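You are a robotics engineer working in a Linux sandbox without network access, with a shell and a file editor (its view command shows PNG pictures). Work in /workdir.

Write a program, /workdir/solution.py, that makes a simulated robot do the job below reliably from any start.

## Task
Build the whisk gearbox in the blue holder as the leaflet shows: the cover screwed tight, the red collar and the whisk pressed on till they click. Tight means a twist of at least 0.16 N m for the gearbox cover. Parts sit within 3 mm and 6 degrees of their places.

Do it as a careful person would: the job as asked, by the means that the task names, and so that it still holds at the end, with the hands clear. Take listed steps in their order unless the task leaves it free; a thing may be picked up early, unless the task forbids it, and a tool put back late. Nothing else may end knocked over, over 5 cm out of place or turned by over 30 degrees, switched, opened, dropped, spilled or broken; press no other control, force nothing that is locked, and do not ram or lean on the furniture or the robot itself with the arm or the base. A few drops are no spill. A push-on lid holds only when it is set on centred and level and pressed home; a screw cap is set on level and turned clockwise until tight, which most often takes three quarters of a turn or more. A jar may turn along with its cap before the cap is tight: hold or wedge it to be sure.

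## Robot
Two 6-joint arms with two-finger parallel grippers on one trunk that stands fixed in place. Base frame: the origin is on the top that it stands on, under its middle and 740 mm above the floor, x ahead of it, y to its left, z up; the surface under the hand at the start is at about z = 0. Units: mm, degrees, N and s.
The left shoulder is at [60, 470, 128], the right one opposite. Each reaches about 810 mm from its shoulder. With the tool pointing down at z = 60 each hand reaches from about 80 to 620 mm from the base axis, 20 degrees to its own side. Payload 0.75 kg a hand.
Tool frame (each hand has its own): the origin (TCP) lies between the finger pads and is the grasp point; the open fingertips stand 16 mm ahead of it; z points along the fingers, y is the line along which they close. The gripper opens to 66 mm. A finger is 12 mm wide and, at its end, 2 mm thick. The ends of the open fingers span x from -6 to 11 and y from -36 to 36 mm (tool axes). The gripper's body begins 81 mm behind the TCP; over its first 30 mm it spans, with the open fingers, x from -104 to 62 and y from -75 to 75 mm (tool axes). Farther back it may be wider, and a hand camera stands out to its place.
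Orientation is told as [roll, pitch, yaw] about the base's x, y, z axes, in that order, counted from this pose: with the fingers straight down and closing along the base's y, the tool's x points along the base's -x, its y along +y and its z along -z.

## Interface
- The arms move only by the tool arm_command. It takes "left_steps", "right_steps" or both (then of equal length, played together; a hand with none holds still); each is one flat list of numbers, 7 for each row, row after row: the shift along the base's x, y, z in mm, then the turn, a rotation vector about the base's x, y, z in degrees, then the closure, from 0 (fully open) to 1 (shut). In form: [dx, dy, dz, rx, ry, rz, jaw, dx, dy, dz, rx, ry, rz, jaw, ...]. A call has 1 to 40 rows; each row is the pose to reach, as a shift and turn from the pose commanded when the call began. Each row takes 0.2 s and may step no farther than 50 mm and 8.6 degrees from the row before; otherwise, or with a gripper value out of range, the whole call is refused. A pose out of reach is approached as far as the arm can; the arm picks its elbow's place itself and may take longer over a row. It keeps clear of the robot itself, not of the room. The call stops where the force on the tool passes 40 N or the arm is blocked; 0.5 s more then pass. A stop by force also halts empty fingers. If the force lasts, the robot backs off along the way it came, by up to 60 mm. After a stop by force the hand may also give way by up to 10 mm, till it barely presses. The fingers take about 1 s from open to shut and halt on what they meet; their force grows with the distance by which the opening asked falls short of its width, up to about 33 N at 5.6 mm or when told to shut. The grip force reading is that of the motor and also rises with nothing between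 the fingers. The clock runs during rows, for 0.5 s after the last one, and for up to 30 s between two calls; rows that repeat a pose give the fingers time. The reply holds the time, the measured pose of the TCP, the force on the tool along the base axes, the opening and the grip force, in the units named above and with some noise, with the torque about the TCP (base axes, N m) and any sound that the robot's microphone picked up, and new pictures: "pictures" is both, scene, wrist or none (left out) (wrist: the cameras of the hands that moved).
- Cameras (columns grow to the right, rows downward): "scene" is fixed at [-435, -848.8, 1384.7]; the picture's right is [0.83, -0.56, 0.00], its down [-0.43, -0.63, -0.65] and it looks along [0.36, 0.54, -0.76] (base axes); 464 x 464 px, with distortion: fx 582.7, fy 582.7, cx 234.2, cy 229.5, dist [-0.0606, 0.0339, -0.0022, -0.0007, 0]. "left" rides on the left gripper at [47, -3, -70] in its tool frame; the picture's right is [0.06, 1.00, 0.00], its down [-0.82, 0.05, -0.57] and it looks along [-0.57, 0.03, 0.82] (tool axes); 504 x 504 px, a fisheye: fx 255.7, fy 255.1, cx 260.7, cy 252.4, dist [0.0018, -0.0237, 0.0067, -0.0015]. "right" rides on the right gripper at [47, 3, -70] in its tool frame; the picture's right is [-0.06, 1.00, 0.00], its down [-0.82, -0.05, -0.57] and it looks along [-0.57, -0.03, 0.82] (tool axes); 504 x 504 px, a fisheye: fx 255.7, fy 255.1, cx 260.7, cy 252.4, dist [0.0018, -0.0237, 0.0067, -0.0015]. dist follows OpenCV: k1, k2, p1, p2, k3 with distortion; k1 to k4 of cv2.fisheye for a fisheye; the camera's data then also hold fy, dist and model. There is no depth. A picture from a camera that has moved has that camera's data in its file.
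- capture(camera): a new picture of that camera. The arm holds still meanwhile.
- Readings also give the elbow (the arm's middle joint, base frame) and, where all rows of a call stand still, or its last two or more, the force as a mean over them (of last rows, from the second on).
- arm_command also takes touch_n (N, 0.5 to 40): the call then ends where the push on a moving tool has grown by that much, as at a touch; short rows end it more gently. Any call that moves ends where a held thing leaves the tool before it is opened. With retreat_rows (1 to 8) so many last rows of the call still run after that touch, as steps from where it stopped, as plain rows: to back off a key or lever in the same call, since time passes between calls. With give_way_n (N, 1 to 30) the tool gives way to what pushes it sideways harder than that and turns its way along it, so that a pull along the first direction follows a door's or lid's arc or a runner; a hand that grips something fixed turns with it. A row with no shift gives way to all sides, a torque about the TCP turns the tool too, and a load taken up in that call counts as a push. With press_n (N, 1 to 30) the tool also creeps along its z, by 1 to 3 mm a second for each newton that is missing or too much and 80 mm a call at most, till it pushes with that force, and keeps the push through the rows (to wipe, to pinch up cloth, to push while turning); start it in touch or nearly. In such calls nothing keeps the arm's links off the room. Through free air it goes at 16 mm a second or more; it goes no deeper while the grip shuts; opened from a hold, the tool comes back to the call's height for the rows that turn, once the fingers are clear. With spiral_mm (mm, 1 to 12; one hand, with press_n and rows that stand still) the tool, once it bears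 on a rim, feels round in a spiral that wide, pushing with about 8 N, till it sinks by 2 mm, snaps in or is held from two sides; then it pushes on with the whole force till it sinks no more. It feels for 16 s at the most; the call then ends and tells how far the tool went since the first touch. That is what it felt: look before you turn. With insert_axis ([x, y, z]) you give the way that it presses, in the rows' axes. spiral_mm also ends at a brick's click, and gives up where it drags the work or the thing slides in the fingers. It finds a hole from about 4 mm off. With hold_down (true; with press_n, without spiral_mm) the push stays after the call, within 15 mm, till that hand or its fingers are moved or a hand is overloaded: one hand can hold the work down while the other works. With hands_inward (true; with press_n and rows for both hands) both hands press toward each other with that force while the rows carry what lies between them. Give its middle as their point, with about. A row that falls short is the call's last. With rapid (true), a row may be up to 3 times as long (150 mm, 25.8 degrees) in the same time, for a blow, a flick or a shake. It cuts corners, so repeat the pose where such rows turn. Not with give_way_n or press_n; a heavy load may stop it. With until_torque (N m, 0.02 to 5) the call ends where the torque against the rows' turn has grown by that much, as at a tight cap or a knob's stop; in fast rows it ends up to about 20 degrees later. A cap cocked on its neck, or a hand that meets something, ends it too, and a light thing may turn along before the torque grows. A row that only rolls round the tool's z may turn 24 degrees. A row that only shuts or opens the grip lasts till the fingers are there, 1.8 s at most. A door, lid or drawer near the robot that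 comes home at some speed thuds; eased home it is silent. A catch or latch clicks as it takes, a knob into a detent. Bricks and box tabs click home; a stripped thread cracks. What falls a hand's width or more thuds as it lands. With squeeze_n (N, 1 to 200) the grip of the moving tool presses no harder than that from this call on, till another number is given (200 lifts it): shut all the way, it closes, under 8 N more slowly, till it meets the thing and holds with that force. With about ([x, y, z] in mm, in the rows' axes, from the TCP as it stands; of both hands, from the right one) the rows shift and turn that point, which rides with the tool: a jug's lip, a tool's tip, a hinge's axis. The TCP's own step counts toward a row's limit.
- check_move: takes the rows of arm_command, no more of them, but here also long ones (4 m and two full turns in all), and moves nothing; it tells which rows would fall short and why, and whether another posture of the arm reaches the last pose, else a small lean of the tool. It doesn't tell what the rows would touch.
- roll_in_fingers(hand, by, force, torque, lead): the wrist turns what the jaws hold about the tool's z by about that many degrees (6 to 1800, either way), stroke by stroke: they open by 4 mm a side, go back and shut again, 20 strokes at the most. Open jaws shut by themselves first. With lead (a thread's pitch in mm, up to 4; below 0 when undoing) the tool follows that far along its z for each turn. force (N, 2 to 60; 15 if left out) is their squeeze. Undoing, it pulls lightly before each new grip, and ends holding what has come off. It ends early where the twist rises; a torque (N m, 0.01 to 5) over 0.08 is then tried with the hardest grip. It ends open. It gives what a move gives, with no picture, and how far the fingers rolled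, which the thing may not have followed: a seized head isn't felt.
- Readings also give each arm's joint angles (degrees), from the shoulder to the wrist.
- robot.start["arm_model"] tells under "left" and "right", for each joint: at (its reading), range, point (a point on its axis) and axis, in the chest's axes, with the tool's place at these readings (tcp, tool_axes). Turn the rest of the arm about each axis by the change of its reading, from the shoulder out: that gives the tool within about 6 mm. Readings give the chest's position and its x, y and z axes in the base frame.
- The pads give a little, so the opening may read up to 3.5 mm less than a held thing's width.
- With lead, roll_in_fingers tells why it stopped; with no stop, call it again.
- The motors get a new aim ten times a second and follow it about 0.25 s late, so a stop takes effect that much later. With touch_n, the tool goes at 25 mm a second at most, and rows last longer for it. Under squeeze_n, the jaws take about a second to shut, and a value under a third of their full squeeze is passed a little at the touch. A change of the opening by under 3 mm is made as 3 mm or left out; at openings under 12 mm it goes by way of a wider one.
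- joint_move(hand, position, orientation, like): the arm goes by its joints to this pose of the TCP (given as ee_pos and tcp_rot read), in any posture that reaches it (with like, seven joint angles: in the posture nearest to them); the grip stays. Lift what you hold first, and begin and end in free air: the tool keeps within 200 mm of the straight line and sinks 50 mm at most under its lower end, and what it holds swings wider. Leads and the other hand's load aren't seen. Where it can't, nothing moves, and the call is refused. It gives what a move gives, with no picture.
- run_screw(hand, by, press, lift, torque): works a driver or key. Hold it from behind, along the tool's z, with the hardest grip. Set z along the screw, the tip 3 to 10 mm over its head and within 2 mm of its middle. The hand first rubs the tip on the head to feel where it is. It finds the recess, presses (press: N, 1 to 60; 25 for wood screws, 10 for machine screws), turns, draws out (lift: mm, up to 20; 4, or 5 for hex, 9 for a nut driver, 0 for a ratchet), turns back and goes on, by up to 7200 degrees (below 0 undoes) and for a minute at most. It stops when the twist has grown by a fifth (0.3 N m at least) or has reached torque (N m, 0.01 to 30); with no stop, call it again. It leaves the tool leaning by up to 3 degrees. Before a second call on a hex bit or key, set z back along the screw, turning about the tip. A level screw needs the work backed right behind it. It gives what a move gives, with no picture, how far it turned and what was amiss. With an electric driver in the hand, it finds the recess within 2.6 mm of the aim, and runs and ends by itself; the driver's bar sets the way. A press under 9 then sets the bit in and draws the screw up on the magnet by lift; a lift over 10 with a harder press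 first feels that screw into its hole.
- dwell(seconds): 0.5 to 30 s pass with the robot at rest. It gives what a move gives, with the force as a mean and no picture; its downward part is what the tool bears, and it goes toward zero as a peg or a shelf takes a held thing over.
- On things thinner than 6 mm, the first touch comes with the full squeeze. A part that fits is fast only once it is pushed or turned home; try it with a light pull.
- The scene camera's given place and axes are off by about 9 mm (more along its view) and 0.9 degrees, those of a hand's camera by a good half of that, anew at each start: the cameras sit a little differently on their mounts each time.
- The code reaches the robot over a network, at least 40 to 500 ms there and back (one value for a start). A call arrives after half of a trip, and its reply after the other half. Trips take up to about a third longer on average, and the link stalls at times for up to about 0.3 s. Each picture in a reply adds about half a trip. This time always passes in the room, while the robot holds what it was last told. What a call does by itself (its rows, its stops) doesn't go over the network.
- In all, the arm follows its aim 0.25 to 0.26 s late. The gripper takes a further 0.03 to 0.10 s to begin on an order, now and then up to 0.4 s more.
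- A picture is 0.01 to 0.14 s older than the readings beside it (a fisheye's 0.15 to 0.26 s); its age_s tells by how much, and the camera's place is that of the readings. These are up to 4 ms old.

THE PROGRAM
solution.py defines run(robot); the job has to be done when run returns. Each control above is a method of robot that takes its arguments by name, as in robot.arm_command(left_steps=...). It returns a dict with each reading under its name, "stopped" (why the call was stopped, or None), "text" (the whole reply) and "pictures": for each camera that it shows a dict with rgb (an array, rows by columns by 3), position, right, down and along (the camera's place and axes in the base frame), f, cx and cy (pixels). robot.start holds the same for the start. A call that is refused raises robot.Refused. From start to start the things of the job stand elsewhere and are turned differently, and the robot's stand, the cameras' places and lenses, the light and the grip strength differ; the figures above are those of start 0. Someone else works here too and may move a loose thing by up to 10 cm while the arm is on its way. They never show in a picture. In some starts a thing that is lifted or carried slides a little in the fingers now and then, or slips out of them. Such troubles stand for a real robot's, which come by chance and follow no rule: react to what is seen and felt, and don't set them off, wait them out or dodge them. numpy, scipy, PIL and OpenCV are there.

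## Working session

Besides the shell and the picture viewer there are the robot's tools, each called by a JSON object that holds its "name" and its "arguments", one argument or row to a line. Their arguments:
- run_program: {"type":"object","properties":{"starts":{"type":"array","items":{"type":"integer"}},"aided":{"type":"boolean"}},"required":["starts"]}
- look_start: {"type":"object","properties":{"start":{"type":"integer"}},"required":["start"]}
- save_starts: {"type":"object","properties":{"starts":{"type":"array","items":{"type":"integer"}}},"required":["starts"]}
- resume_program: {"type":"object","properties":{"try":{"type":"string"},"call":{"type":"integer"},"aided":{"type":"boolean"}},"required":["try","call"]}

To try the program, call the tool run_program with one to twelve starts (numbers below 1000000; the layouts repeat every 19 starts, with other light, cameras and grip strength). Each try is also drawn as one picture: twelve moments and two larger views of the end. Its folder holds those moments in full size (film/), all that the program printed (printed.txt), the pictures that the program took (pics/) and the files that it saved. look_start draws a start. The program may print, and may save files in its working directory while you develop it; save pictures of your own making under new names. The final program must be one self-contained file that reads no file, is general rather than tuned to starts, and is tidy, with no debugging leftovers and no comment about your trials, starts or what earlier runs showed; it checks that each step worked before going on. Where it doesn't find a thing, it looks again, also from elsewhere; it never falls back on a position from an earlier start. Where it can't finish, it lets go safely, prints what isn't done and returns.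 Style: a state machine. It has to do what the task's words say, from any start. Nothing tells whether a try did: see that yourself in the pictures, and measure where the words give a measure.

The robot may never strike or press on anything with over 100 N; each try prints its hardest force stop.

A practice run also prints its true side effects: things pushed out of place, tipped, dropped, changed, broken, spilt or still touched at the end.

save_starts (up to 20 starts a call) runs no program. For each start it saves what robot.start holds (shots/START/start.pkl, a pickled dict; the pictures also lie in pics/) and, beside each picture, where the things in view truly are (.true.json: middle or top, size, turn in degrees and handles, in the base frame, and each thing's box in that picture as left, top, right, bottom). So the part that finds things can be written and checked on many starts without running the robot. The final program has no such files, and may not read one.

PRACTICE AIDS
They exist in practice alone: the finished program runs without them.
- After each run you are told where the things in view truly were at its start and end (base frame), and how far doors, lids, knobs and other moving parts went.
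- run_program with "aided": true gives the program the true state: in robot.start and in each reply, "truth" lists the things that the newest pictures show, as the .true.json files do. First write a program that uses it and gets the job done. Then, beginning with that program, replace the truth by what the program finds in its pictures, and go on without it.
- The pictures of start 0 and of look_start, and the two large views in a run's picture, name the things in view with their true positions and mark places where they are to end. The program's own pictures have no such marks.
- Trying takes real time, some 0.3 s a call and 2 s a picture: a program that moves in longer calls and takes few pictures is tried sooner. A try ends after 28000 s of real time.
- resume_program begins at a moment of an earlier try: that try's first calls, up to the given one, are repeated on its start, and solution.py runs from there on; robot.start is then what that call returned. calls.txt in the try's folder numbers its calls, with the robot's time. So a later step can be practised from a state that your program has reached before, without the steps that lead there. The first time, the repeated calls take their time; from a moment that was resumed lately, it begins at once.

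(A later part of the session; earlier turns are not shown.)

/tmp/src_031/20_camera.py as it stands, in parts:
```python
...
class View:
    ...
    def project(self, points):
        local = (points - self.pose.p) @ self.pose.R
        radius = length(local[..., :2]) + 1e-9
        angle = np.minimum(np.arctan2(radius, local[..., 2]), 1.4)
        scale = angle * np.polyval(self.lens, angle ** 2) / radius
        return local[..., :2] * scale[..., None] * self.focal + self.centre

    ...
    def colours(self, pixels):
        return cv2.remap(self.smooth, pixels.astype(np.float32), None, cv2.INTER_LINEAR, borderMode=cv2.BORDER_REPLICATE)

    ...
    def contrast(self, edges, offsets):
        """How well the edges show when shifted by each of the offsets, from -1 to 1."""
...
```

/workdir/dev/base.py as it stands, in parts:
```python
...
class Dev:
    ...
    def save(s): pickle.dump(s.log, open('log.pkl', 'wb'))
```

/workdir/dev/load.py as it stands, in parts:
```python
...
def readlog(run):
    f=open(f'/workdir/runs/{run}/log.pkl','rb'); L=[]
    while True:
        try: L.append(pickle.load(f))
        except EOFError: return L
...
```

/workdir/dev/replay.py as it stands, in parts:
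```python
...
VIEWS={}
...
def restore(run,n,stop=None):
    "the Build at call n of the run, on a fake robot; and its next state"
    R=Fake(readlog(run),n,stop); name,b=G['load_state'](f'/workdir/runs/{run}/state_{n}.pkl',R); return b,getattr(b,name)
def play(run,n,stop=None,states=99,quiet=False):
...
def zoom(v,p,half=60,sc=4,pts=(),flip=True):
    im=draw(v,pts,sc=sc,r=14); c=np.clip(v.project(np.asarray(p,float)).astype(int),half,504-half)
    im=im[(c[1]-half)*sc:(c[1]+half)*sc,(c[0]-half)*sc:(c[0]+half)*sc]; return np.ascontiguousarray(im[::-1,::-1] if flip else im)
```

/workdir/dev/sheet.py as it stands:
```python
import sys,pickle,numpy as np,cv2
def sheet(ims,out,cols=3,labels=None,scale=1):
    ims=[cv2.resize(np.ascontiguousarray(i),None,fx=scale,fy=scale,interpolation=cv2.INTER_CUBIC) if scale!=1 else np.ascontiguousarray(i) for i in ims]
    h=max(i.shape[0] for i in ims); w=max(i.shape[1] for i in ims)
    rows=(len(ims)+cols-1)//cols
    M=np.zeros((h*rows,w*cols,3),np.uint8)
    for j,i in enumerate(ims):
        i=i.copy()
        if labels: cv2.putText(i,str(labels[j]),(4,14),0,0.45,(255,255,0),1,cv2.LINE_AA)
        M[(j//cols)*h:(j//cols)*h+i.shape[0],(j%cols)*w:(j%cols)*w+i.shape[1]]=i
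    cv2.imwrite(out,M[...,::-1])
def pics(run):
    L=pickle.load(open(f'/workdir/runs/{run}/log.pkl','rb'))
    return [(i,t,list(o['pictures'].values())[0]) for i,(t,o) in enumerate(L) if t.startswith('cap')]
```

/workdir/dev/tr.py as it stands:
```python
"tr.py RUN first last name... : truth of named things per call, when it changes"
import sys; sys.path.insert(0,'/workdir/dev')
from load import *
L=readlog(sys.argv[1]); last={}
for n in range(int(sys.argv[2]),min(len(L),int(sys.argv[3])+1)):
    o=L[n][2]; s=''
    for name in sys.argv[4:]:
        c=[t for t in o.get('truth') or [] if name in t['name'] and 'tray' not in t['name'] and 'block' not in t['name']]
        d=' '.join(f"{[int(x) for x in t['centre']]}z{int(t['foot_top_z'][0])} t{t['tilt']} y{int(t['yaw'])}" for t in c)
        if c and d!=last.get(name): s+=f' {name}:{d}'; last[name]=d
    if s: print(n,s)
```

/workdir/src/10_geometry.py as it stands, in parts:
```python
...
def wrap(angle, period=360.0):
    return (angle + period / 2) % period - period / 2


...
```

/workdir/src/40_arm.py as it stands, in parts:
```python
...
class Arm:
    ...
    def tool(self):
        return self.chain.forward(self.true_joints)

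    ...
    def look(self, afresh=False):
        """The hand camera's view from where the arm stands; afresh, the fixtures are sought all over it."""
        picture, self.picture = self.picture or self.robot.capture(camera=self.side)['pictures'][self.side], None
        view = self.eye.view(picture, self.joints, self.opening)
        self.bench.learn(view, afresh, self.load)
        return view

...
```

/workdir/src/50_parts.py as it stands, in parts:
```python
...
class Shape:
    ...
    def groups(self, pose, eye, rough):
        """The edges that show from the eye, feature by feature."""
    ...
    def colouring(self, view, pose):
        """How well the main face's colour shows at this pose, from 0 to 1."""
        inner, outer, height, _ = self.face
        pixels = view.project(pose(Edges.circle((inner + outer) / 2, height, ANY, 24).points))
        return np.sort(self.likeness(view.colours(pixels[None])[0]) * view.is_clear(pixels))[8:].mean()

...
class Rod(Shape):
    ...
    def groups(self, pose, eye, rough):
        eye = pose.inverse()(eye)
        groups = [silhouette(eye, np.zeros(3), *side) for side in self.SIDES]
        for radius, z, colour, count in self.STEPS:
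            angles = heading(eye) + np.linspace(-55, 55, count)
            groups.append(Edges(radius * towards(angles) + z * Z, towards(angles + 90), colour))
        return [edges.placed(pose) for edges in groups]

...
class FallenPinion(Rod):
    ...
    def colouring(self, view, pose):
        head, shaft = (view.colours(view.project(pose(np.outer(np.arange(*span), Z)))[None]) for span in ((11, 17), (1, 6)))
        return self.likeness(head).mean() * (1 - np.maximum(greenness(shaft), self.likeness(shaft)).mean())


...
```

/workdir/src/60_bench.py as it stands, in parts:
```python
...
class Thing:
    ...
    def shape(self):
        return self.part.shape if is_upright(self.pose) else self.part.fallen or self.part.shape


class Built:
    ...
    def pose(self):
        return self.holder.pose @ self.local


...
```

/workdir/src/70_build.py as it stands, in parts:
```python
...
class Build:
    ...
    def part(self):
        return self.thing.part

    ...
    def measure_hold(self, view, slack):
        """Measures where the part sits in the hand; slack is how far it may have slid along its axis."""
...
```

View /workdir/v/a.png

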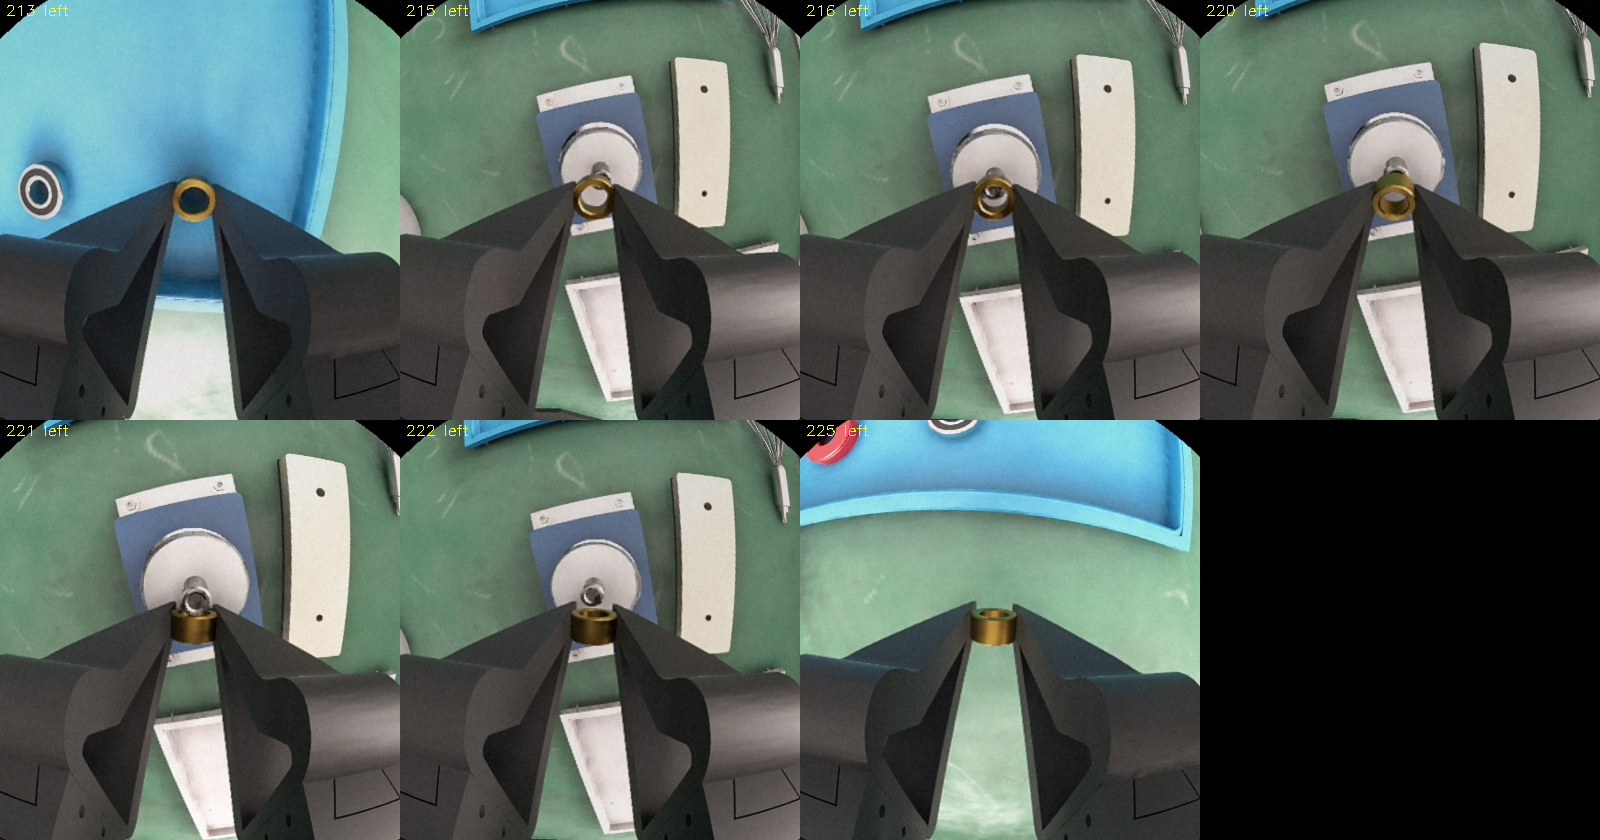

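```bash
cd /workdir; for s in 6 15 13 14; do echo == $s; grep -E 'wire whisk|TROUBLE' runs/032_start$s/out.txt | awk '$1>295' | cut -c1-200 | head -$([ $s = 6 ] && echo 9 || echo 28); done
```

```text
== 6
 327 t 834.9 approach   wire whisk   r op 24.3 F[0.7 0.9 4.6] lean11 at[118.2 -81.2   4.6] lying-33 TRUE[175, -121, 15] z-25 tilt81 yaw-132 presence0.49 
 328 t 837.9 close_in   wire whisk   r op 24.3 F[ 0.4 -0.4  3.5] lean12 at[118.3 -80.1   4.6] lying-35 TRUE[175, -121, 15] z-25 tilt81 yaw-132 presence0.49 
 331 t 842.9 grasp      wire whisk   r op 12.2 F[-0.3 -3.   0.9] lean11 held[30.8  0.1 19.9] TRUE[174, -121, 15] z-26 tilt81 yaw-132  
 334 t 855.9 carry      wire whisk   r op 12.2 F[-0.2  0.9  2.8] lean71 miss[ 0.9  0.5 16.2] held[30.8  0.1 19.9] tilt1.0 TRUE[198, -39, 179] z109 tilt1 yaw45  
 336 t 859.5 aim        wire whisk   r op 12.2 F[ 6.9  8.4 -2.1] miss[0.5 0.5 4.8] held[30.9  0.2 19.9] tilt0.4 TRUE[197, -39, 168] z97 tilt2 yaw45 nose[ 0.   0.  -0.1]fit0.39 
 337 t 862.0 land       wire whisk   r op 12.2 F[ 0.5 -0.3  9.1] miss[ 0.1  1.  -5.9] held[30.9  0.2 19.9] tilt0.3 TRUE[198, -39, 157] z87 tilt1 yaw45  
 338 t 864.6 push_in    wire whisk   r op 12.2 F[7.3 8.5 6.1] miss[-0.1  0.9 -5.9] held[30.9  0.2 19.9] tilt0.5 TRUE[197, -40, 157] z87 tilt1 yaw45  
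 341 t 871.1 release    wire whisk   r op 22.3 F[-10.  -10.3   0.6] TRUE[197, -40, 157] z87 tilt1 yaw45  
369 TROUBLE in reach_top an arm finds no way home
== 15
 386 t 924.8 approach   wire whisk   r op 31.6 F[-6.7 -8.4 -1.2] lean16 at[ 295.5 -101.1   29.7] lying9 TRUE[346, -93, 26] z-4 tilt97 yaw8 presence0.37 
 387 t 927.4 close_in   wire whisk   r op 31.6 F[2.1 1.8 3.6] lean17 at[ 279.5 -106.8   28.7] lying10 TRUE[346, -93, 26] z-4 tilt97 yaw8 presence0.40 
 389 t 931.4 grasp      wire whisk   r op 12.4 F[8.2 9.3 0. ] lean15 held[30.7 -0.1 15.5] TRUE[347, -95, 26] z-5 tilt97 yaw-11  
 392 t 941.6 carry      wire whisk   r op 12.4 F[1.  1.6 3.4] lean79 miss[-1.2  0.5 17.2] held[30.7 -0.1 15.5] tilt0.9 TRUE[198, -41, 176] z105 tilt4 yaw-11  
 394 t 944.7 aim        wire whisk   r op 12.4 F[4.3 4.8 2.6] miss[0.4 0.6 4.6] held[32.5 -0.3 15.8] tilt0.2 TRUE[200, -41, 166] z95 tilt4 yaw-11 nose[0.3 1.1 0.1]fit0.36 
 395 t 947.2 land       wire whisk   r op 12.3 F[ 0.  -1.1 16.1] miss[0.4 1.3 4.3] held[32.5 -0.3 15.8] tilt1.3 TRUE[200, -42, 166] z95 tilt4 yaw-10  
 396 t 949.0 lift_again wire whisk   r op 12.3 F[ 3.   3.6 -4.3] miss[ 1.  -0.4 14.1] held[32.5 -0.3 15.8] tilt0.4 TRUE[200, -42, 176] z104 tilt5 yaw-9  
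 397 t 950.9 aim        wire whisk   r op 12.3 F[ 8.6  9.1 -3.8] miss[-0.7 -0.2  5.3] held[31.7 -0.5 15.6] tilt0.5 TRUE[199, -42, 166] z94 tilt5 yaw-12 nose[0.4 1.3 0.4]fit0.31 
 398 t 953.7 land       wire whisk   r op 12.3 F[-2.1 -4.9 16.7] miss[-0.8  1.   5.1] held[31.7 -0.5 15.6] tilt1.0 TRUE[200, -40, 166] z94 tilt5 yaw-11  
 399 t 955.5 lift_again wire whisk   r op 12.2 F[-1.2 -0.7 -5.4] miss[-0.3 -0.  12.8] held[31.7 -0.5 15.6] tilt0.4 TRUE[200, -40, 173] z101 tilt6 yaw-11  
 400 t 957.4 aim        wire whisk   r op 12.2 F[-8.  -8.5  1.3] miss[ 0.4 -0.3  5.4] held[31.4 -0.3 15.6] tilt0.1 TRUE[198, -41, 166] z94 tilt6 yaw-2 nose[0.7 1.9 0.5]fit0.16 
 401 t 960.2 land       wire whisk   r op 12.4 F[ 1.6  0.3 12.1] miss[-2.9  1.9  0.2] held[31.4 -0.3 15.6] tilt0.8 TRUE[191, -38, 161] z88 tilt11 yaw0  
 402 t 962.3 lift_again wire whisk   r op 12.4 F[ 2.1  3.9 -4.9] miss[ 0.2  0.4 13.8] held[31.4 -0.3 15.6] tilt0.2 TRUE[194, -40, 175] z102 tilt11 yaw0  
 404 t 965.4 aim        wire whisk   r op 12.4 F[-4.7 -4.9  0.9] miss[-0.7 -0.3  5.1] held[31.3 -0.2 15.5] tilt0.3 TRUE[197, -40, 166] z92 tilt11 yaw-12 nose[0.2 1.2 0.4]fit0.30 
 405 t 968.0 land       wire whisk   r op 12.3 F[-7.  -6.2 11.1] miss[-5.2  4.   0.5] held[31.3 -0.2 15.5] tilt0.9 TRUE[182, -31, 159] z85 tilt28 yaw-10  
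 406 t 970.0 lift_again wire whisk   r op 12.2 F[-1.2  0.7 -5.4] miss[-1.1 -0.4 12.6] held[31.3 -0.2 15.5] tilt0.5 TRUE[185, -34, 170] z97 tilt31 yaw-9  
 407 t 972.1 aim        wire whisk   r op 12.2 F[-8.8 -8.7  1.1] miss[ 0.7 -1.4  7.9] held[32.3 -0.1 15.7] tilt0.5 TRUE[180, -39, 167] z94 tilt31 yaw6 nose[ 0.5  1.2 -0.1]fit0.11 
408 TROUBLE in lift_again the wire whisk does not go on
 409 t 975.0 back_off   wire whisk   r op 12.2 F[ 2.   1.5 -4.3] TRUE[180, -38, 171] z99 tilt33 yaw8  
 415 t 992.1 put_down   wire whisk   r op 27.1 F[ 0.6  0.1 -5.8] lean4 at[ 390.  -134.2    4.5] lying90 TRUE[389, -65, 15] z-22 tilt81 yaw-30  
 417 t 995.6 approach   wire whisk   r op 31.2 F[-2.6 -2.8  2.3] lean11 at[ 390.2 -133.5    2.1] lying93 TRUE[389, -65, 15] z-22 tilt81 yaw-30 presence0.48 
 418 t 998.4 close_in   wire whisk   r op 31.2 F[ 9.  11.6 -1.8] lean10 at[ 390.9 -133.8    4.3] lying94 TRUE[389, -65, 15] z-22 tilt81 yaw-30 presence0.40 
 420 t1002.0 grasp      wire whisk   r op 12.3 F[-2.4 -1.9  2.9] lean11 held[30.2 -0.3 20.4] TRUE[386, -66, 15] z-22 tilt81 yaw-27  
 422 t1009.8 carry      wire whisk   r op 12.3 F[2.4 2.7 2. ] lean71 miss[ 2.   0.2 18.9] held[30.2 -0.3 20.4] tilt0.8 TRUE[201, -41, 177] z107 tilt1 yaw15  
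 427 t1015.9 aim        wire whisk   r op 12.3 F[ 6.   7.9 -2.4] miss[0.5 0.7 3.1] held[33.1  0.1 21.5] tilt0.1 TRUE[199, -39, 165] z95 tilt1 yaw15 nose[ 0.   2.8 -0. ]fit0.41 
 428 t1018.3 land       wire whisk   r op 12.3 F[4.  3.1 8.2] miss[-0.6 -1.7 -5.7] held[33.1  0.1 21.5] tilt0.5 TRUE[198, -41, 157] z87 tilt1 yaw15  
 429 t1020.8 push_in    wire whisk   r op 12.3 F[-3.8 -7.7  8.3] miss[-0.3 -0.4 -6. ] held[33.  -0.2 21.5] tilt0.6 TRUE[198, -39, 157] z87 tilt1 yaw15  
 432 t1026.9 release    wire whisk   r op 22.3 F[-11.6 -12.3  -0.2] TRUE[198, -39, 157] z87 tilt1 yaw15  
== 13
303 TROUBLE in approach no hand can take the wire whisk
 304 t 735.3 back_off   wire whisk   l op 17.1 F[ 0.8 -1.7 -4.7] TRUE[425, -173, 15] z-23 tilt81 yaw38  
 304 t 735.3 approach   wire whisk   l op 17.1 F[ 0.8 -1.7 -4.7] lean0 at[492.7  -8.1   4.5] lying98 TRUE[425, -173, 15] z-23 tilt81 yaw38  
306 TROUBLE in approach no hand can take the wire whisk
 307 t 745.8 back_off   wire whisk   l op 65.5 F[-5.8  5.3 -1.3] TRUE[425, -173, 15] z-23 tilt81 yaw38  
 307 t 745.8 approach   wire whisk   l op 65.5 F[-5.8  5.3 -1.3] lean15 at[272.4 -97.9   4.5] lying-164 TRUE[425, -173, 15] z-23 tilt81 yaw38  
311 TROUBLE in approach no hand can take the wire whisk
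 312 t 759.5 back_off   wire whisk   r op 66.1 F[-1.9 -5.  -0.2] TRUE[425, -173, 15] z-23 tilt81 yaw38  
 312 t 759.5 approach   wire whisk   r op 66.1 F[-1.9 -5.  -0.2] lean0 at[355.   77.5   4.5] lying-91 TRUE[425, -173, 15] z-23 tilt81 yaw38  
 320 t 778.8 approach   wire whisk   r op 31.0 F[-6.9 -6.2  0.7] lean2 at[ 409.9 -106.3    3.6] lying-74 TRUE[425, -173, 15] z-23 tilt81 yaw38 presence0.58 
 321 t 781.4 close_in   wire whisk   r op 31.0 F[3.5 3.3 2.5] lean3 at[ 410.4 -105.8    2.9] lying-75 TRUE[425, -173, 15] z-23 tilt81 yaw38 presence0.58 
 323 t 784.4 grasp      wire whisk   r op 12.5 F[-5.3 -5.4  0.2] lean1 held[31.7 -0.  16.6] TRUE[425, -173, 15] z-22 tilt81 yaw42  
 326 t 797.1 carry      wire whisk   r op 12.5 F[1.8 0.9 2.6] lean77 miss[ 0.3  0.7 17.3] held[31.7 -0.  16.6] tilt0.7 TRUE[247, 14, 180] z110 tilt3 yaw-76  
 328 t 800.3 aim        wire whisk   r op 12.5 F[1.2 1.2 2.9] miss[ 0.6 -0.2  2.8] held[31.7  0.5 16.6] tilt0.3 TRUE[247, 12, 166] z95 tilt3 yaw-76 nose[ 1.3  0.7 -0.3]fit0.28 
 329 t 802.5 land       wire whisk   r op 12.5 F[ 0.5 -1.   6.7] miss[ 1.1  1.6 -4. ] held[31.7  0.5 16.6] tilt0.4 TRUE[248, 13, 159] z88 tilt2 yaw-77  
 330 t 804.9 push_in    wire whisk   r op 12.5 F[0.  1.4 9.5] miss[ 0.9  1.1 -6.6] held[31.6  0.2 16.6] tilt0.9 TRUE[247, 12, 157] z86 tilt2 yaw-77  
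 333 t 811.2 release    wire whisk   r op 22.3 F[ 5.6  5.4 -4.1] TRUE[248, 12, 157] z86 tilt2 yaw-77  
 337 t 826.4 reach_top  wire whisk   l op 11.9 F[  5.9 -15.    6.6] lean12 TRUE[248, 12, 157] z86 tilt2 yaw-77  
342 TROUBLE in press the wire whisk is not in its place
 343 t 840.1 back_off   wire whisk   l op 11.9 F[-0.2  2.2 -3.8] TRUE[247, 13, 157] z85 tilt4 yaw-75  
 343 t 840.1 approach   wire whisk   l op 11.9 F[-0.2  2.2 -3.8] lean12 at[ 410.4 -105.8    2.9] lying-75 TRUE[247, 13, 157] z85 tilt4 yaw-75  
 349 t 858.0 approach   wire whisk   r op 31.3 F[3.  0.1 4. ] lean27 at[ 508.1 -216.6    4.5] lying-45 TRUE[247, 13, 157] z85 tilt4 yaw-75 presence-0.28 
 350 t 859.4 back_off   wire whisk   r op 31.3 F[ 3.6 -0.1  1.3] TRUE[247, 13, 157] z85 tilt4 yaw-75  
 350 t 859.4 approach   wire whisk   r op 31.3 F[ 3.6 -0.1  1.3] lean27 at[ 508.1 -216.6    4.5] lying-45 TRUE[247, 13, 157] z85 tilt4 yaw-75  
 356 t 883.1 approach   wire whisk   r op 19.7 F[0.9 1.3 3.4] lean19 at[215.2 -44.3  13.5] lying-4 TRUE[247, 13, 157] z85 tilt4 yaw-75 presence0.25 
 357 t 885.8 close_in   wire whisk   r op 19.7 F[-3.9 -6.2  2.4] lean19 at[215.2 -44.3  13.5] lying-4 TRUE[247, 13, 157] z85 tilt4 yaw-75 presence0.22 
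 359 t 889.3 back_off   wire whisk   r op 19.7 F[ 0.   1.4 -5.4] TRUE[247, 13, 157] z85 tilt4 yaw-75  
 359 t 889.3 approach   wire whisk   r op 19.7 F[ 0.   1.4 -5.4] lean19 at[215.2 -44.3  13.5] lying-4 TRUE[247, 13, 157] z85 tilt4 yaw-75  
== 14
 333 t 799.4 approach   wire whisk   r op 31.6 F[1.5 0.4 2.4] lean18 at[ 302.2 -104.3   24.6] lying59 TRUE[341, -44, 23] z-1 tilt92 yaw51 presence0.61 
 334 t 802.1 close_in   wire whisk   r op 31.6 F[ 6.2  8.8 -3.6] lean17 at[ 301.8 -104.4   24.7] lying58 TRUE[341, -44, 23] z-1 tilt92 yaw51 presence0.58 
 336 t 805.4 grasp      wire whisk   r op 12.2 F[ 3.2  4.4 -0.8] lean17 held[31.6  0.2 17.1] TRUE[340, -43, 23] z-1 tilt92 yaw67  
 338 t 813.6 carry      wire whisk   r op 12.2 F[0.6 0.3 2. ] lean79 miss[-0.4  0.8 17.5] held[31.6  0.2 17.1] tilt0.9 TRUE[197, -39, 179] z109 tilt1 yaw-25  
 341 t 817.9 aim        wire whisk   r op 12.2 F[-0.3  1.3 -0.3] miss[-0.3  0.2  2.6] held[31.6 -0.  17.2] tilt0.1 TRUE[196, -38, 165] z94 tilt2 yaw-25 nose[0.3 0.9 0. ]fit0.49 
 342 t 820.1 land       wire whisk   r op 12.2 F[-2.4 -2.6 11.7] miss[-0.   1.   0.1] held[31.6 -0.  17.2] tilt1.0 TRUE[197, -39, 162] z92 tilt1 yaw-25  
 343 t 822.0 lift_again wire whisk   r op 12.2 F[ 1.8  1.9 -5.4] miss[-0.3 -0.9 12.6] held[31.6 -0.  17.2] tilt0.5 TRUE[197, -39, 174] z104 tilt2 yaw-25  
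 345 t 825.0 aim        wire whisk   r op 12.2 F[ 8.1  8.3 -3.1] miss[0.5 0.4 4.9] held[31.5  0.  17.2] tilt0.1 TRUE[198, -40, 167] z96 tilt2 yaw-29 nose[0.9 2.2 0.4]fit0.36 
 346 t 827.3 land       wire whisk   r op 12.2 F[-0.9 -2.4 11.4] miss[-0.1  0.5  0.2] held[31.5  0.  17.2] tilt0.9 TRUE[198, -41, 162] z92 tilt1 yaw-30  
 347 t 829.3 lift_again wire whisk   r op 12.2 F[ 1.1  2.1 -5.4] miss[ 0.8 -0.9 13.2] held[31.5  0.  17.2] tilt0.2 TRUE[198, -41, 175] z105 tilt1 yaw-29  
 349 t 832.4 aim        wire whisk   r op 12.2 F[-5.4 -6.7  1.7] miss[0.3 0.4 3.5] held[31.6 -0.1 17.2] tilt0.3 TRUE[195, -38, 165] z95 tilt2 yaw-21 nose[0.7 1.4 0.5]fit0.39 
 350 t 834.8 land       wire whisk   r op 12.2 F[-0.8 -3.3 12.7] miss[0.3 1.3 0.2] held[31.6 -0.1 17.2] tilt0.8 TRUE[196, -38, 162] z92 tilt1 yaw-22  
 351 t 836.7 lift_again wire whisk   r op 12.2 F[ 4.7  5.1 -5. ] miss[ 0.1  0.6 13.7] held[31.6 -0.1 17.2] tilt0.2 TRUE[195, -38, 176] z105 tilt2 yaw-21  
 353 t 839.6 aim        wire whisk   r op 12.2 F[ 3.9  4.5 -0.4] miss[-0.2  0.6  4.3] held[31.5  0.1 17.2] tilt0.1 TRUE[198, -39, 166] z96 tilt2 yaw-33 nose[0.3 1.  0.3]fit0.47 
 354 t 842.0 land       wire whisk   r op 12.2 F[-1.5 -3.5 12. ] miss[ 0.2  0.1 -0.2] held[31.5  0.1 17.2] tilt0.5 TRUE[199, -39, 162] z92 tilt2 yaw-34  
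 355 t 844.0 lift_again wire whisk   r op 12.2 F[ 0.7  1.7 -6.4] miss[ 0.4 -0.9 12.5] held[31.5  0.1 17.2] tilt0.0 TRUE[199, -40, 175] z105 tilt2 yaw-33  
 357 t 847.3 aim        wire whisk   r op 12.2 F[-7.5 -8.1  1. ] miss[0.2 0.1 4.3] held[31.5  0.2 17.2] tilt0.2 TRUE[195, -37, 166] z96 tilt2 yaw-18 nose[0.8 1.5 0.1]fit0.45 
 358 t 849.7 land       wire whisk   r op 12.2 F[ 0.9 -1.7 11.3] miss[ 0.4  0.2 -0. ] held[31.5  0.2 17.2] tilt1.0 TRUE[196, -37, 162] z92 tilt1 yaw-18  
359 TROUBLE in lift_again the wire whisk does not go on
 360 t 852.9 back_off   wire whisk   r op 12.2 F[ 1.2  2.1 -4.8] TRUE[195, -38, 175] z105 tilt2 yaw-18  
 366 t 868.9 put_down   wire whisk   r op 27.5 F[ 3.8  4.3 -4.7] lean4 at[390.  -99.2   4.5] lying90 TRUE[391, -28, 15] z-22 tilt81 yaw-149  
 368 t 872.4 approach   wire whisk   r op 31.3 F[-4.1 -6.9  0.4] lean12 at[388.5 -98.6   3.5] lying90 TRUE[391, -28, 15] z-22 tilt81 yaw-149 presence0.55 
 369 t 875.1 close_in   wire whisk   r op 31.3 F[ 9.8 14.2 -1. ] lean11 at[388.8 -98.6   3.1] lying90 TRUE[391, -28, 15] z-22 tilt81 yaw-149 presence0.57 
 371 t 878.6 grasp      wire whisk   r op 12.2 F[ 7.4 10.4 -0.4] lean10 held[30.4  0.3 21.1] TRUE[390, -28, 15] z-22 tilt81 yaw-149  
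 373 t 886.9 carry      wire whisk   r op 12.2 F[0.3 0.4 2.9] lean70 miss[ 0.4 -0.8 18.7] held[30.4  0.3 21.1] tilt0.1 TRUE[197, -40, 181] z111 tilt1 yaw-75  
 376 t 891.2 aim        wire whisk   r op 12.2 F[3.6 2.4 0.1] miss[-0.1 -0.3  3.4] held[30.3 -0.  21.1] tilt0.0 TRUE[199, -38, 166] z96 tilt1 yaw-75 nose[ 1.4  0.5 -0.2]fit0.42 
 377 t 893.6 land       wire whisk   r op 12.2 F[-0.3 -1.4  8.4] miss[ 0.4  1.3 -3.6] held[30.3 -0.  21.1] tilt0.4 TRUE[200, -37, 159] z89 tilt1 yaw-75  
 378 t 896.0 push_in    wire whisk   r op 12.2 F[-1.5 -4.8  6. ] miss[ 0.6  0.4 -5.4] held[30.4  0.1 21.1] tilt0.7 TRUE[200, -37, 157] z87 tilt1 yaw-75  
```

```bash
cd /workdir; awk '$1>=190 && $1<=216' runs/032_start4/out.txt | cut -c1-260; grep -E 'black plan' runs/032_start4/out.txt | grep -E 'approach|carry' | head -5 | cut -c1-200; cat dev/t_plan.py | head -40
```

```text
 192 t 469.2 release    black planet l op 21.8 F[-4.7 12.9 -2.3] TRUE[163, 10, 57] z53 tilt0 yaw-91 blac[-0.4  0.6  0. ]fit0.56 showing0.66 
 195 t 482.5 approach   black planet l op 30.8 F[ 0.3 -0.3  3.8] lean24 at[267.1 290.8   4. ] TRUE[263, 294, 9] z4 tilt0 yaw-98 presence0.35 
 196 t 484.7 close_in   black planet l op 30.8 F[-0.4 -2.   4.3] lean24 at[267.1 290.8   4. ] TRUE[263, 294, 9] z4 tilt0 yaw-98 presence0.07 
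 198 t 488.0 back_off   black planet l op 30.8 F[ 1.3 -0.1 -5.8] TRUE[263, 294, 9] z4 tilt0 yaw-98  
 198 t 488.0 approach   black planet l op 30.8 F[ 1.3 -0.1 -5.8] lean23 at[267.1 290.8   4. ] TRUE[263, 294, 9] z4 tilt0 yaw-98  
 204 t 502.3 search     [('gearbox', [237, -326, 4]), ('nose co', [304, 150, 4]), ('spindle', [255, -228, 4]), ('brass b', [323, 279, 4]), ('spindle', [314, 215, 4]), ('wire wh', [320, -99, 5]), ('black p', [-83, -35, 0])]
204 TROUBLE in approach no hand can take the black planet gear
 205 t 507.7 back_off   black planet l op 65.7 F[-1.4  2.4 -0.7] TRUE[263, 294, 9] z4 tilt0 yaw-98  
 205 t 507.7 approach   black planet l op 65.7 F[-1.4  2.4 -0.7] lean0 at[-82.8 -34.6  -0. ] TRUE[263, 294, 9] z4 tilt0 yaw-98  
 207 t 512.0 search     [('gearbox', [237, -326, 4]), ('nose co', [304, 150, 4]), ('spindle', [255, -228, 4]), ('brass b', [323, 279, 4]), ('spindle', [314, 215, 4]), ('wire wh', [320, -99, 5]), ('black p', [146, -57, 0])]
 211 t 526.0 approach   black planet r op 19.1 F[0.2 1.  3.5] lean23 at[145.7 -57.1  -0. ] TRUE[163, 10, 57] z53 tilt0 yaw-91 presence0.01 
 212 t 527.5 back_off   black planet r op 19.1 F[0.1 0.9 3.5] TRUE[163, 10, 57] z53 tilt0 yaw-91  
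 212 t 527.5 approach   black planet r op 19.1 F[0.1 0.9 3.5] lean23 at[145.7 -57.1  -0. ] TRUE[163, 10, 57] z53 tilt0 yaw-91  
 216 t 539.8 search     [('gearbox', [237, -326, 4]), ('nose co', [304, 150, 4]), ('spindle', [255, -228, 4]), ('brass b', [323, 279, 4]), ('spindle', [314, 215, 4]), ('wire wh', [320, -99, 5]), ('black p', [-28, 61, 0])]
216 TROUBLE in approach no hand can take the black planet gear
 162 t 408.1 approach   black planet l op 30.8 F[ 1.6 -1.4  3.1] lean12 at[245.8 162.3   4. ] TRUE[246, 165, 9] z4 tilt0 yaw-98 presence0.91 
 167 t 418.1 carry      black planet l op 11.7 F[ 0.5 -1.9  3.7] lean12 miss[ 0.4  0.6 14.9] held[ 2.3  0.1 19.1] tilt0.2 TRUE[163, 11, 82] z77 tilt2 yaw-91  
 176 t 436.8 approach   black planet l op 30.8 F[1.1 0.1 4.3] lean24 at[255.8 226.6   4. ] TRUE[254, 230, 9] z4 tilt0 yaw-98 presence0.43 
 183 t 454.6 carry      black planet l op 11.7 F[ 1.  -2.6  3.3] lean25 miss[ 0.2 -0.1 16.4] held[ 6.5  0.  19.9] tilt0.9 TRUE[144, 21, 84] z80 tilt1 yaw44  
 195 t 482.5 approach   black planet l op 30.8 F[ 0.3 -0.3  3.8] lean24 at[267.1 290.8   4. ] TRUE[263, 294, 9] z4 tilt0 yaw-98 presence0.35 
from dry import *
from PIL import Image
ims=[]
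for run in sys.argv[1:]:
    b,_=setup(run); be=b.bench
    g=np.stack(np.meshgrid(np.arange(560,-60,-1.5),np.arange(400,-400,-1.5),[1.],indexing='ij'),-1)[:,:,0]
    ob=be.obstacles(); d=np.array([ob.distances(r).min(0) for r in g]); im=np.where(d[...,None]<0,(60,60,60),(230,230,230)).astype(np.uint8)
    w=[t for t in be.loose if t.part is WHISK][0]; print(run,w.pose.p,w.pose.R[:,2]*100,be.block.pose.p,heading(be.block.pose.R[:,0]))
    px=lambda p:(int((400-p[1])/1.5),int((560-p[0])/1.5))
    cv2.circle(im,px(w.pose(28*Z)),3,(255,0,0),-1); cv2.putText(im,run,(5,15),0,.5,(255,0,0)); ims.append(im)
Image.fromarray(np.hstack(ims)).save('/workdir/v/a.png')
```

```bash
cd /workdir; cat > /tmp/a.py <<'E'
import sys; sys.path.insert(0,'/workdir/dev')
from replay import *
from PIL import Image
ims=[]
def add(v,p,pts,t,half=45,sc=4):
    im=zoom(v,p,half,sc,pts); cv2.putText(im,t,(4,14),0,.5,(255,0,255)); ims.append(im)
b=play('032_start4',192,196)
for n in (195,196):
    v=VIEWS[n]; add(v,b.thing.pose.p,np.vstack([e.points[::2] for e in b.part.shape.groups(b.thing.pose,v.pose.p,True)]),str(n))
    print([v.contrast(e,np.zeros((1,3)))[0] for e in b.part.shape.groups(b.thing.pose,v.pose.p,True)],b.part.shape.colouring(v,b.thing.pose),np.log(v.colours(v.project(b.thing.pose([[5,0,9],[-5,0,9],[0,5,9]]))[None])+8))
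for run,n in (('032_start14',338),('032_start14',343),('032_start14',373),('032_start15',392),('032_start15',422),('032_start13',326)):
    b,st=restore(run,n); v=b.arm.look(); b.measure_hold(v,.3); pose=v.tool@b.held; c=b.bench.built[-1]
    pts=np.vstack([e.points for e in b.part.shape.groups(pose,v.pose.p,True)]+[e.points[::2] for e in c.shape.groups(c.pose,v.pose.p,True)])
    add(v,pose(5*Z),pts,run[-7:]+' '+str(n),90,2)
Image.fromarray(np.vstack([np.hstack(ims[i:i+4]) for i in range(0,len(ims),4)])).save('/workdir/v/a.png')
E
python /tmp/a.py | cut -c1-250; python dev/tr.py 032_start14 306 378 collar cover 'spindle gear' whisk | cut -c1-200 | awk '$1>312' | tail -42
```

```text
 195 t 482.5 approach   black planet l op 30.8 F[ 0.3 -0.3  3.8] lean24 at[267.1 290.8   4. ] TRUE[263, 294, 9] z4 tilt0 yaw-98 presence0.35 
 196 t 484.7 close_in   black planet l op 30.8 F[-0.4 -2.   4.3] lean24 at[267.1 290.8   4. ] TRUE[263, 294, 9] z4 tilt0 yaw-98 presence0.07 
[np.float64(0.597346661032682), np.float64(0.9812965933206853)] 0.20587009484362306 [[[5.1 5.1 5.2]
  [5.  5.  5. ]
  [5.  5.  5.1]]]
[np.float64(0.030883314279496456), np.float64(0.963740278137837)] 0.1459308715045302 [[[5.2 5.2 5.3]
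  [5.  5.  5.1]
  [5.1 5.1 5.2]]]
318  collar:[200, -42, 95]z85 t16 y-167 cover:[200, -40, 60]z26 t0 y-46
320  collar:[200, -42, 95]z85 t15 y-166
326  collar:[200, -41, 95]z85 t14 y-166
328  collar:[200, -40, 92]z87 t0 y-166
330  collar:[200, -40, 91]z86 t0 y-167 spindle gear:[200, -39, 73]z53 t0 y-79
331  spindle gear:[200, -40, 73]z53 t0 y-79
336  whisk:[340, -43, 23]z-1 t92 y67
337  whisk:[340, -43, 23]z-1 t92 y68
338  whisk:[197, -39, 179]z109 t1 y-25
339  whisk:[196, -38, 171]z101 t1 y-25
340  whisk:[196, -38, 166]z95 t2 y-25
341  whisk:[196, -38, 165]z94 t2 y-25
342  spindle gear:[200, -39, 73]z53 t0 y-79 whisk:[197, -39, 162]z92 t1 y-25
343  whisk:[197, -39, 174]z104 t2 y-25
344  whisk:[198, -40, 168]z97 t2 y-29
345  whisk:[198, -40, 167]z96 t2 y-29
346  collar:[200, -39, 91]z86 t0 y-167 whisk:[198, -41, 162]z92 t1 y-30
347  collar:[200, -40, 91]z86 t0 y-167 whisk:[198, -41, 175]z105 t1 y-29
348  whisk:[195, -39, 168]z98 t2 y-21
349  whisk:[195, -38, 165]z95 t2 y-21
350  collar:[200, -39, 92]z86 t0 y-167 cover:[200, -39, 60]z26 t0 y-46 whisk:[196, -38, 162]z92 t1 y-22
351  collar:[200, -40, 91]z86 t0 y-167 cover:[200, -40, 60]z26 t0 y-46 whisk:[195, -38, 176]z105 t2 y-21
352  whisk:[198, -38, 167]z97 t2 y-33
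353  whisk:[198, -39, 166]z96 t2 y-33
354  collar:[200, -39, 91]z86 t0 y-167 cover:[200, -39, 60]z26 t0 y-46 whisk:[199, -39, 162]z92 t2 y-34
355  collar:[200, -40, 91]z86 t0 y-167 cover:[200, -40, 60]z26 t0 y-46 whisk:[199, -40, 175]z105 t2 y-33
356  whisk:[194, -37, 169]z99 t2 y-18
357  whisk:[195, -37, 166]z96 t2 y-18
358  collar:[200, -39, 91]z86 t0 y-167 whisk:[196, -37, 162]z92 t1 y-18
359  collar:[200, -40, 91]z86 t0 y-167 whisk:[195, -38, 174]z104 t2 y-18
360  whisk:[195, -38, 175]z105 t2 y-18
362  whisk:[390, -31, 33]z0 t84 y-150
363  whisk:[391, -28, 15]z-21 t81 y-145
365  whisk:[391, -28, 15]z-22 t81 y-149
371  whisk:[390, -28, 15]z-22 t81 y-149
372  whisk:[390, -28, 15]z-21 t81 y-149
373  whisk:[197, -40, 181]z111 t1 y-75
374  whisk:[200, -37, 172]z102 t1 y-75
375  whisk:[199, -38, 167]z97 t1 y-75
376  whisk:[199, -38, 166]z96 t1 y-75
377  collar:[200, -39, 92]z86 t1 y-166 cover:[200, -39, 60]z26 t1 y-46 spindle gear:[200, -38, 73]z53 t1 y-79 whisk:[200, -37, 159]z89 t1 y-75
378  collar:[200, -39, 91]z86 t0 y-166 cover:[200, -40, 60]z26 t0 y-46 spindle gear:[200, -39, 73]z53 t0 y-79 whisk:[200, -37, 157]z87 t1 y-75
```

View /workdir/v/a.png

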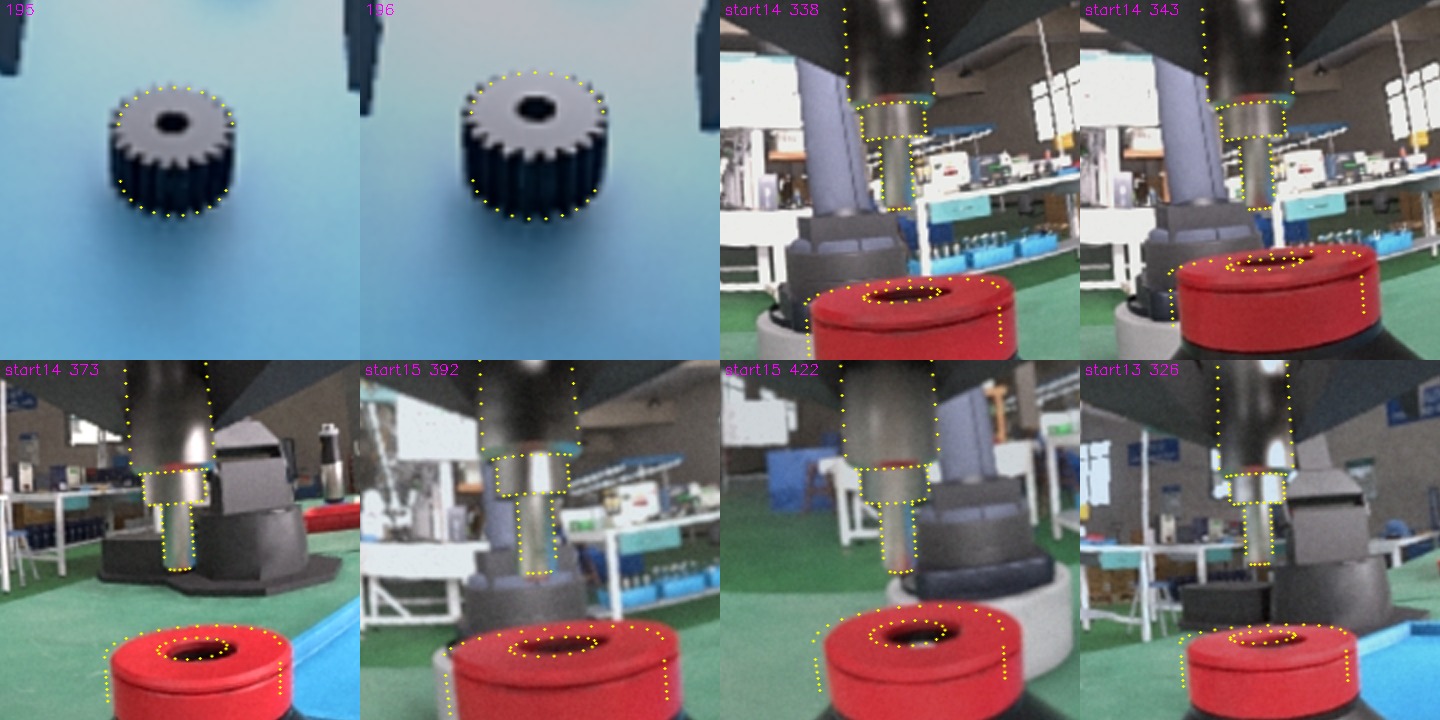

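```bash
cd /workdir; cat > /tmp/a.py <<'E'
import sys; sys.path.insert(0,'/workdir/dev')
from load import *
import re
for d in sorted(glob.glob('/workdir/runs/03[12]*')):
    lines=[l for l in open(d+'/out.txt') if 'wire whisk' in l and (' land ' in l or ' push_in' in l) and 'TROUBLE' not in l]
    if not lines: continue
    L=readlog(os.path.basename(d))
    for l in lines:
        n=int(l.split()[0]); T=lambda name,n:next(t for k in range(n,0,-1) for t in L[k][2].get('truth') or [] if t['name']==name)
        w,s=T('wire whisk',n),T('spindle gear',n)
        print(os.path.basename(d),n,l.split()[3 if l.split()[1]=='t' else 2],'z',w['centre'],'tilt',w['tilt'],'spindle',s['centre'],'dyaw',round(wrap(w['yaw']-s['yaw'],60)),'syaw',s['yaw'])
print(w)
E
python /tmp/a.py
```

```text
031_start1 466 land z [208.0, -53.0, 155.0] tilt 1 spindle [199.0, -40.0, 73.0] dyaw -1 syaw -119.0
031_start2 339 land z [251.0, 9.0, 162.0] tilt 0 spindle [250.0, 12.0, 73.0] dyaw 23 syaw -83.0
031_start2 347 land z [250.0, 9.0, 162.0] tilt 0 spindle [251.0, 11.0, 73.0] dyaw 24 syaw -84.0
031_start2 356 land z [250.0, 12.0, 159.0] tilt 1 spindle [250.0, 11.0, 73.0] dyaw 25 syaw -84.0
031_start3 302 land z [252.0, 11.0, 162.0] tilt 1 spindle [251.0, 9.0, 73.0] dyaw -5 syaw -70.0
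031_start3 306 land z [252.0, 13.0, 162.0] tilt 1 spindle [250.0, 9.0, 73.0] dyaw -5 syaw -70.0
031_start3 312 land z [251.0, 9.0, 159.0] tilt 0 spindle [251.0, 9.0, 73.0] dyaw -5 syaw -70.0
032_start13 329 land z [248.0, 13.0, 159.0] tilt 2 spindle [250.0, 11.0, 73.0] dyaw -9 syaw -68.0
032_start13 330 push_in z [247.0, 12.0, 157.0] tilt 2 spindle [250.0, 10.0, 73.0] dyaw -9 syaw -68.0
032_start14 342 land z [197.0, -39.0, 162.0] tilt 1 spindle [200.0, -39.0, 73.0] dyaw -6 syaw -79.0
032_start14 346 land z [198.0, -41.0, 162.0] tilt 1 spindle [200.0, -39.0, 73.0] dyaw -11 syaw -79.0
032_start14 350 land z [196.0, -38.0, 162.0] tilt 1 spindle [200.0, -39.0, 73.0] dyaw -3 syaw -79.0
032_start14 354 land z [199.0, -39.0, 162.0] tilt 2 spindle [200.0, -39.0, 73.0] dyaw -15 syaw -79.0
032_start14 358 land z [196.0, -37.0, 162.0] tilt 1 spindle [200.0, -39.0, 73.0] dyaw 1 syaw -79.0
032_start14 377 land z [200.0, -37.0, 159.0] tilt 1 spindle [200.0, -38.0, 73.0] dyaw 4 syaw -79.0
032_start14 378 push_in z [200.0, -37.0, 157.0] tilt 1 spindle [200.0, -39.0, 73.0] dyaw 4 syaw -79.0
032_start15 395 land z [200.0, -42.0, 166.0] tilt 4 spindle [200.0, -40.0, 73.0] dyaw 12 syaw -82.0
032_start15 398 land z [200.0, -40.0, 166.0] tilt 5 spindle [201.0, -40.0, 73.0] dyaw 11 syaw -82.0
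032_start15 401 land z [191.0, -38.0, 161.0] tilt 11 spindle [200.0, -40.0, 73.0] dyaw 22 syaw -82.0
032_start15 405 land z [182.0, -31.0, 159.0] tilt 28 spindle [203.0, -40.0, 73.0] dyaw 12 syaw -82.0
032_start15 428 land z [198.0, -41.0, 157.0] tilt 1 spindle [199.0, -39.0, 73.0] dyaw -23 syaw -82.0
032_start15 429 push_in z [198.0, -39.0, 157.0] tilt 1 spindle [200.0, -39.0, 73.0] dyaw -23 syaw -82.0
032_start17 325 land z [150.0, 108.0, 159.0] tilt 2 spindle [150.0, 110.0, 73.0] dyaw -16 syaw -120.0
032_start17 326 push_in z [149.0, 107.0, 156.0] tilt 2 spindle [150.0, 110.0, 73.0] dyaw -16 syaw -120.0
032_start2 342 land z [248.0, 11.0, 162.0] tilt 1 spindle [250.0, 10.0, 73.0] dyaw 7 syaw -81.0
032_start2 348 land z [248.0, 10.0, 162.0] tilt 1 spindle [251.0, 11.0, 73.0] dyaw 3 syaw -81.0
032_start2 352 land z [246.0, 9.0, 162.0] tilt 1 spindle [250.0, 10.0, 73.0] dyaw 11 syaw -81.0
032_start2 359 land z [249.0, 10.0, 159.0] tilt 1 spindle [250.0, 10.0, 73.0] dyaw -1 syaw -81.0
032_start2 360 push_in z [250.0, 10.0, 156.0] tilt 1 spindle [250.0, 10.0, 73.0] dyaw -1 syaw -81.0
032_start6 337 land z [198.0, -39.0, 157.0] tilt 1 spindle [199.0, -39.0, 73.0] dyaw -24 syaw -111.0
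032_start6 338 push_in z [197.0, -40.0, 157.0] tilt 1 spindle [199.0, -39.0, 73.0] dyaw -24 syaw -111.0
032_start7 331 land z [248.0, 8.0, 157.0] tilt 2 spindle [250.0, 9.0, 73.0] dyaw -19 syaw -113.0
032_start7 332 push_in z [248.0, 8.0, 157.0] tilt 2 spindle [250.0, 9.0, 73.0] dyaw -19 syaw -113.0
{'name': 'wire whisk', 'centre': [248.0, 8.0, 157.0], 'size': [43.0, 43.0, 139.0], 'yaw': 48.0, 'tilt': 2, 'foot_top_z': [86.0, 227.0]}
```

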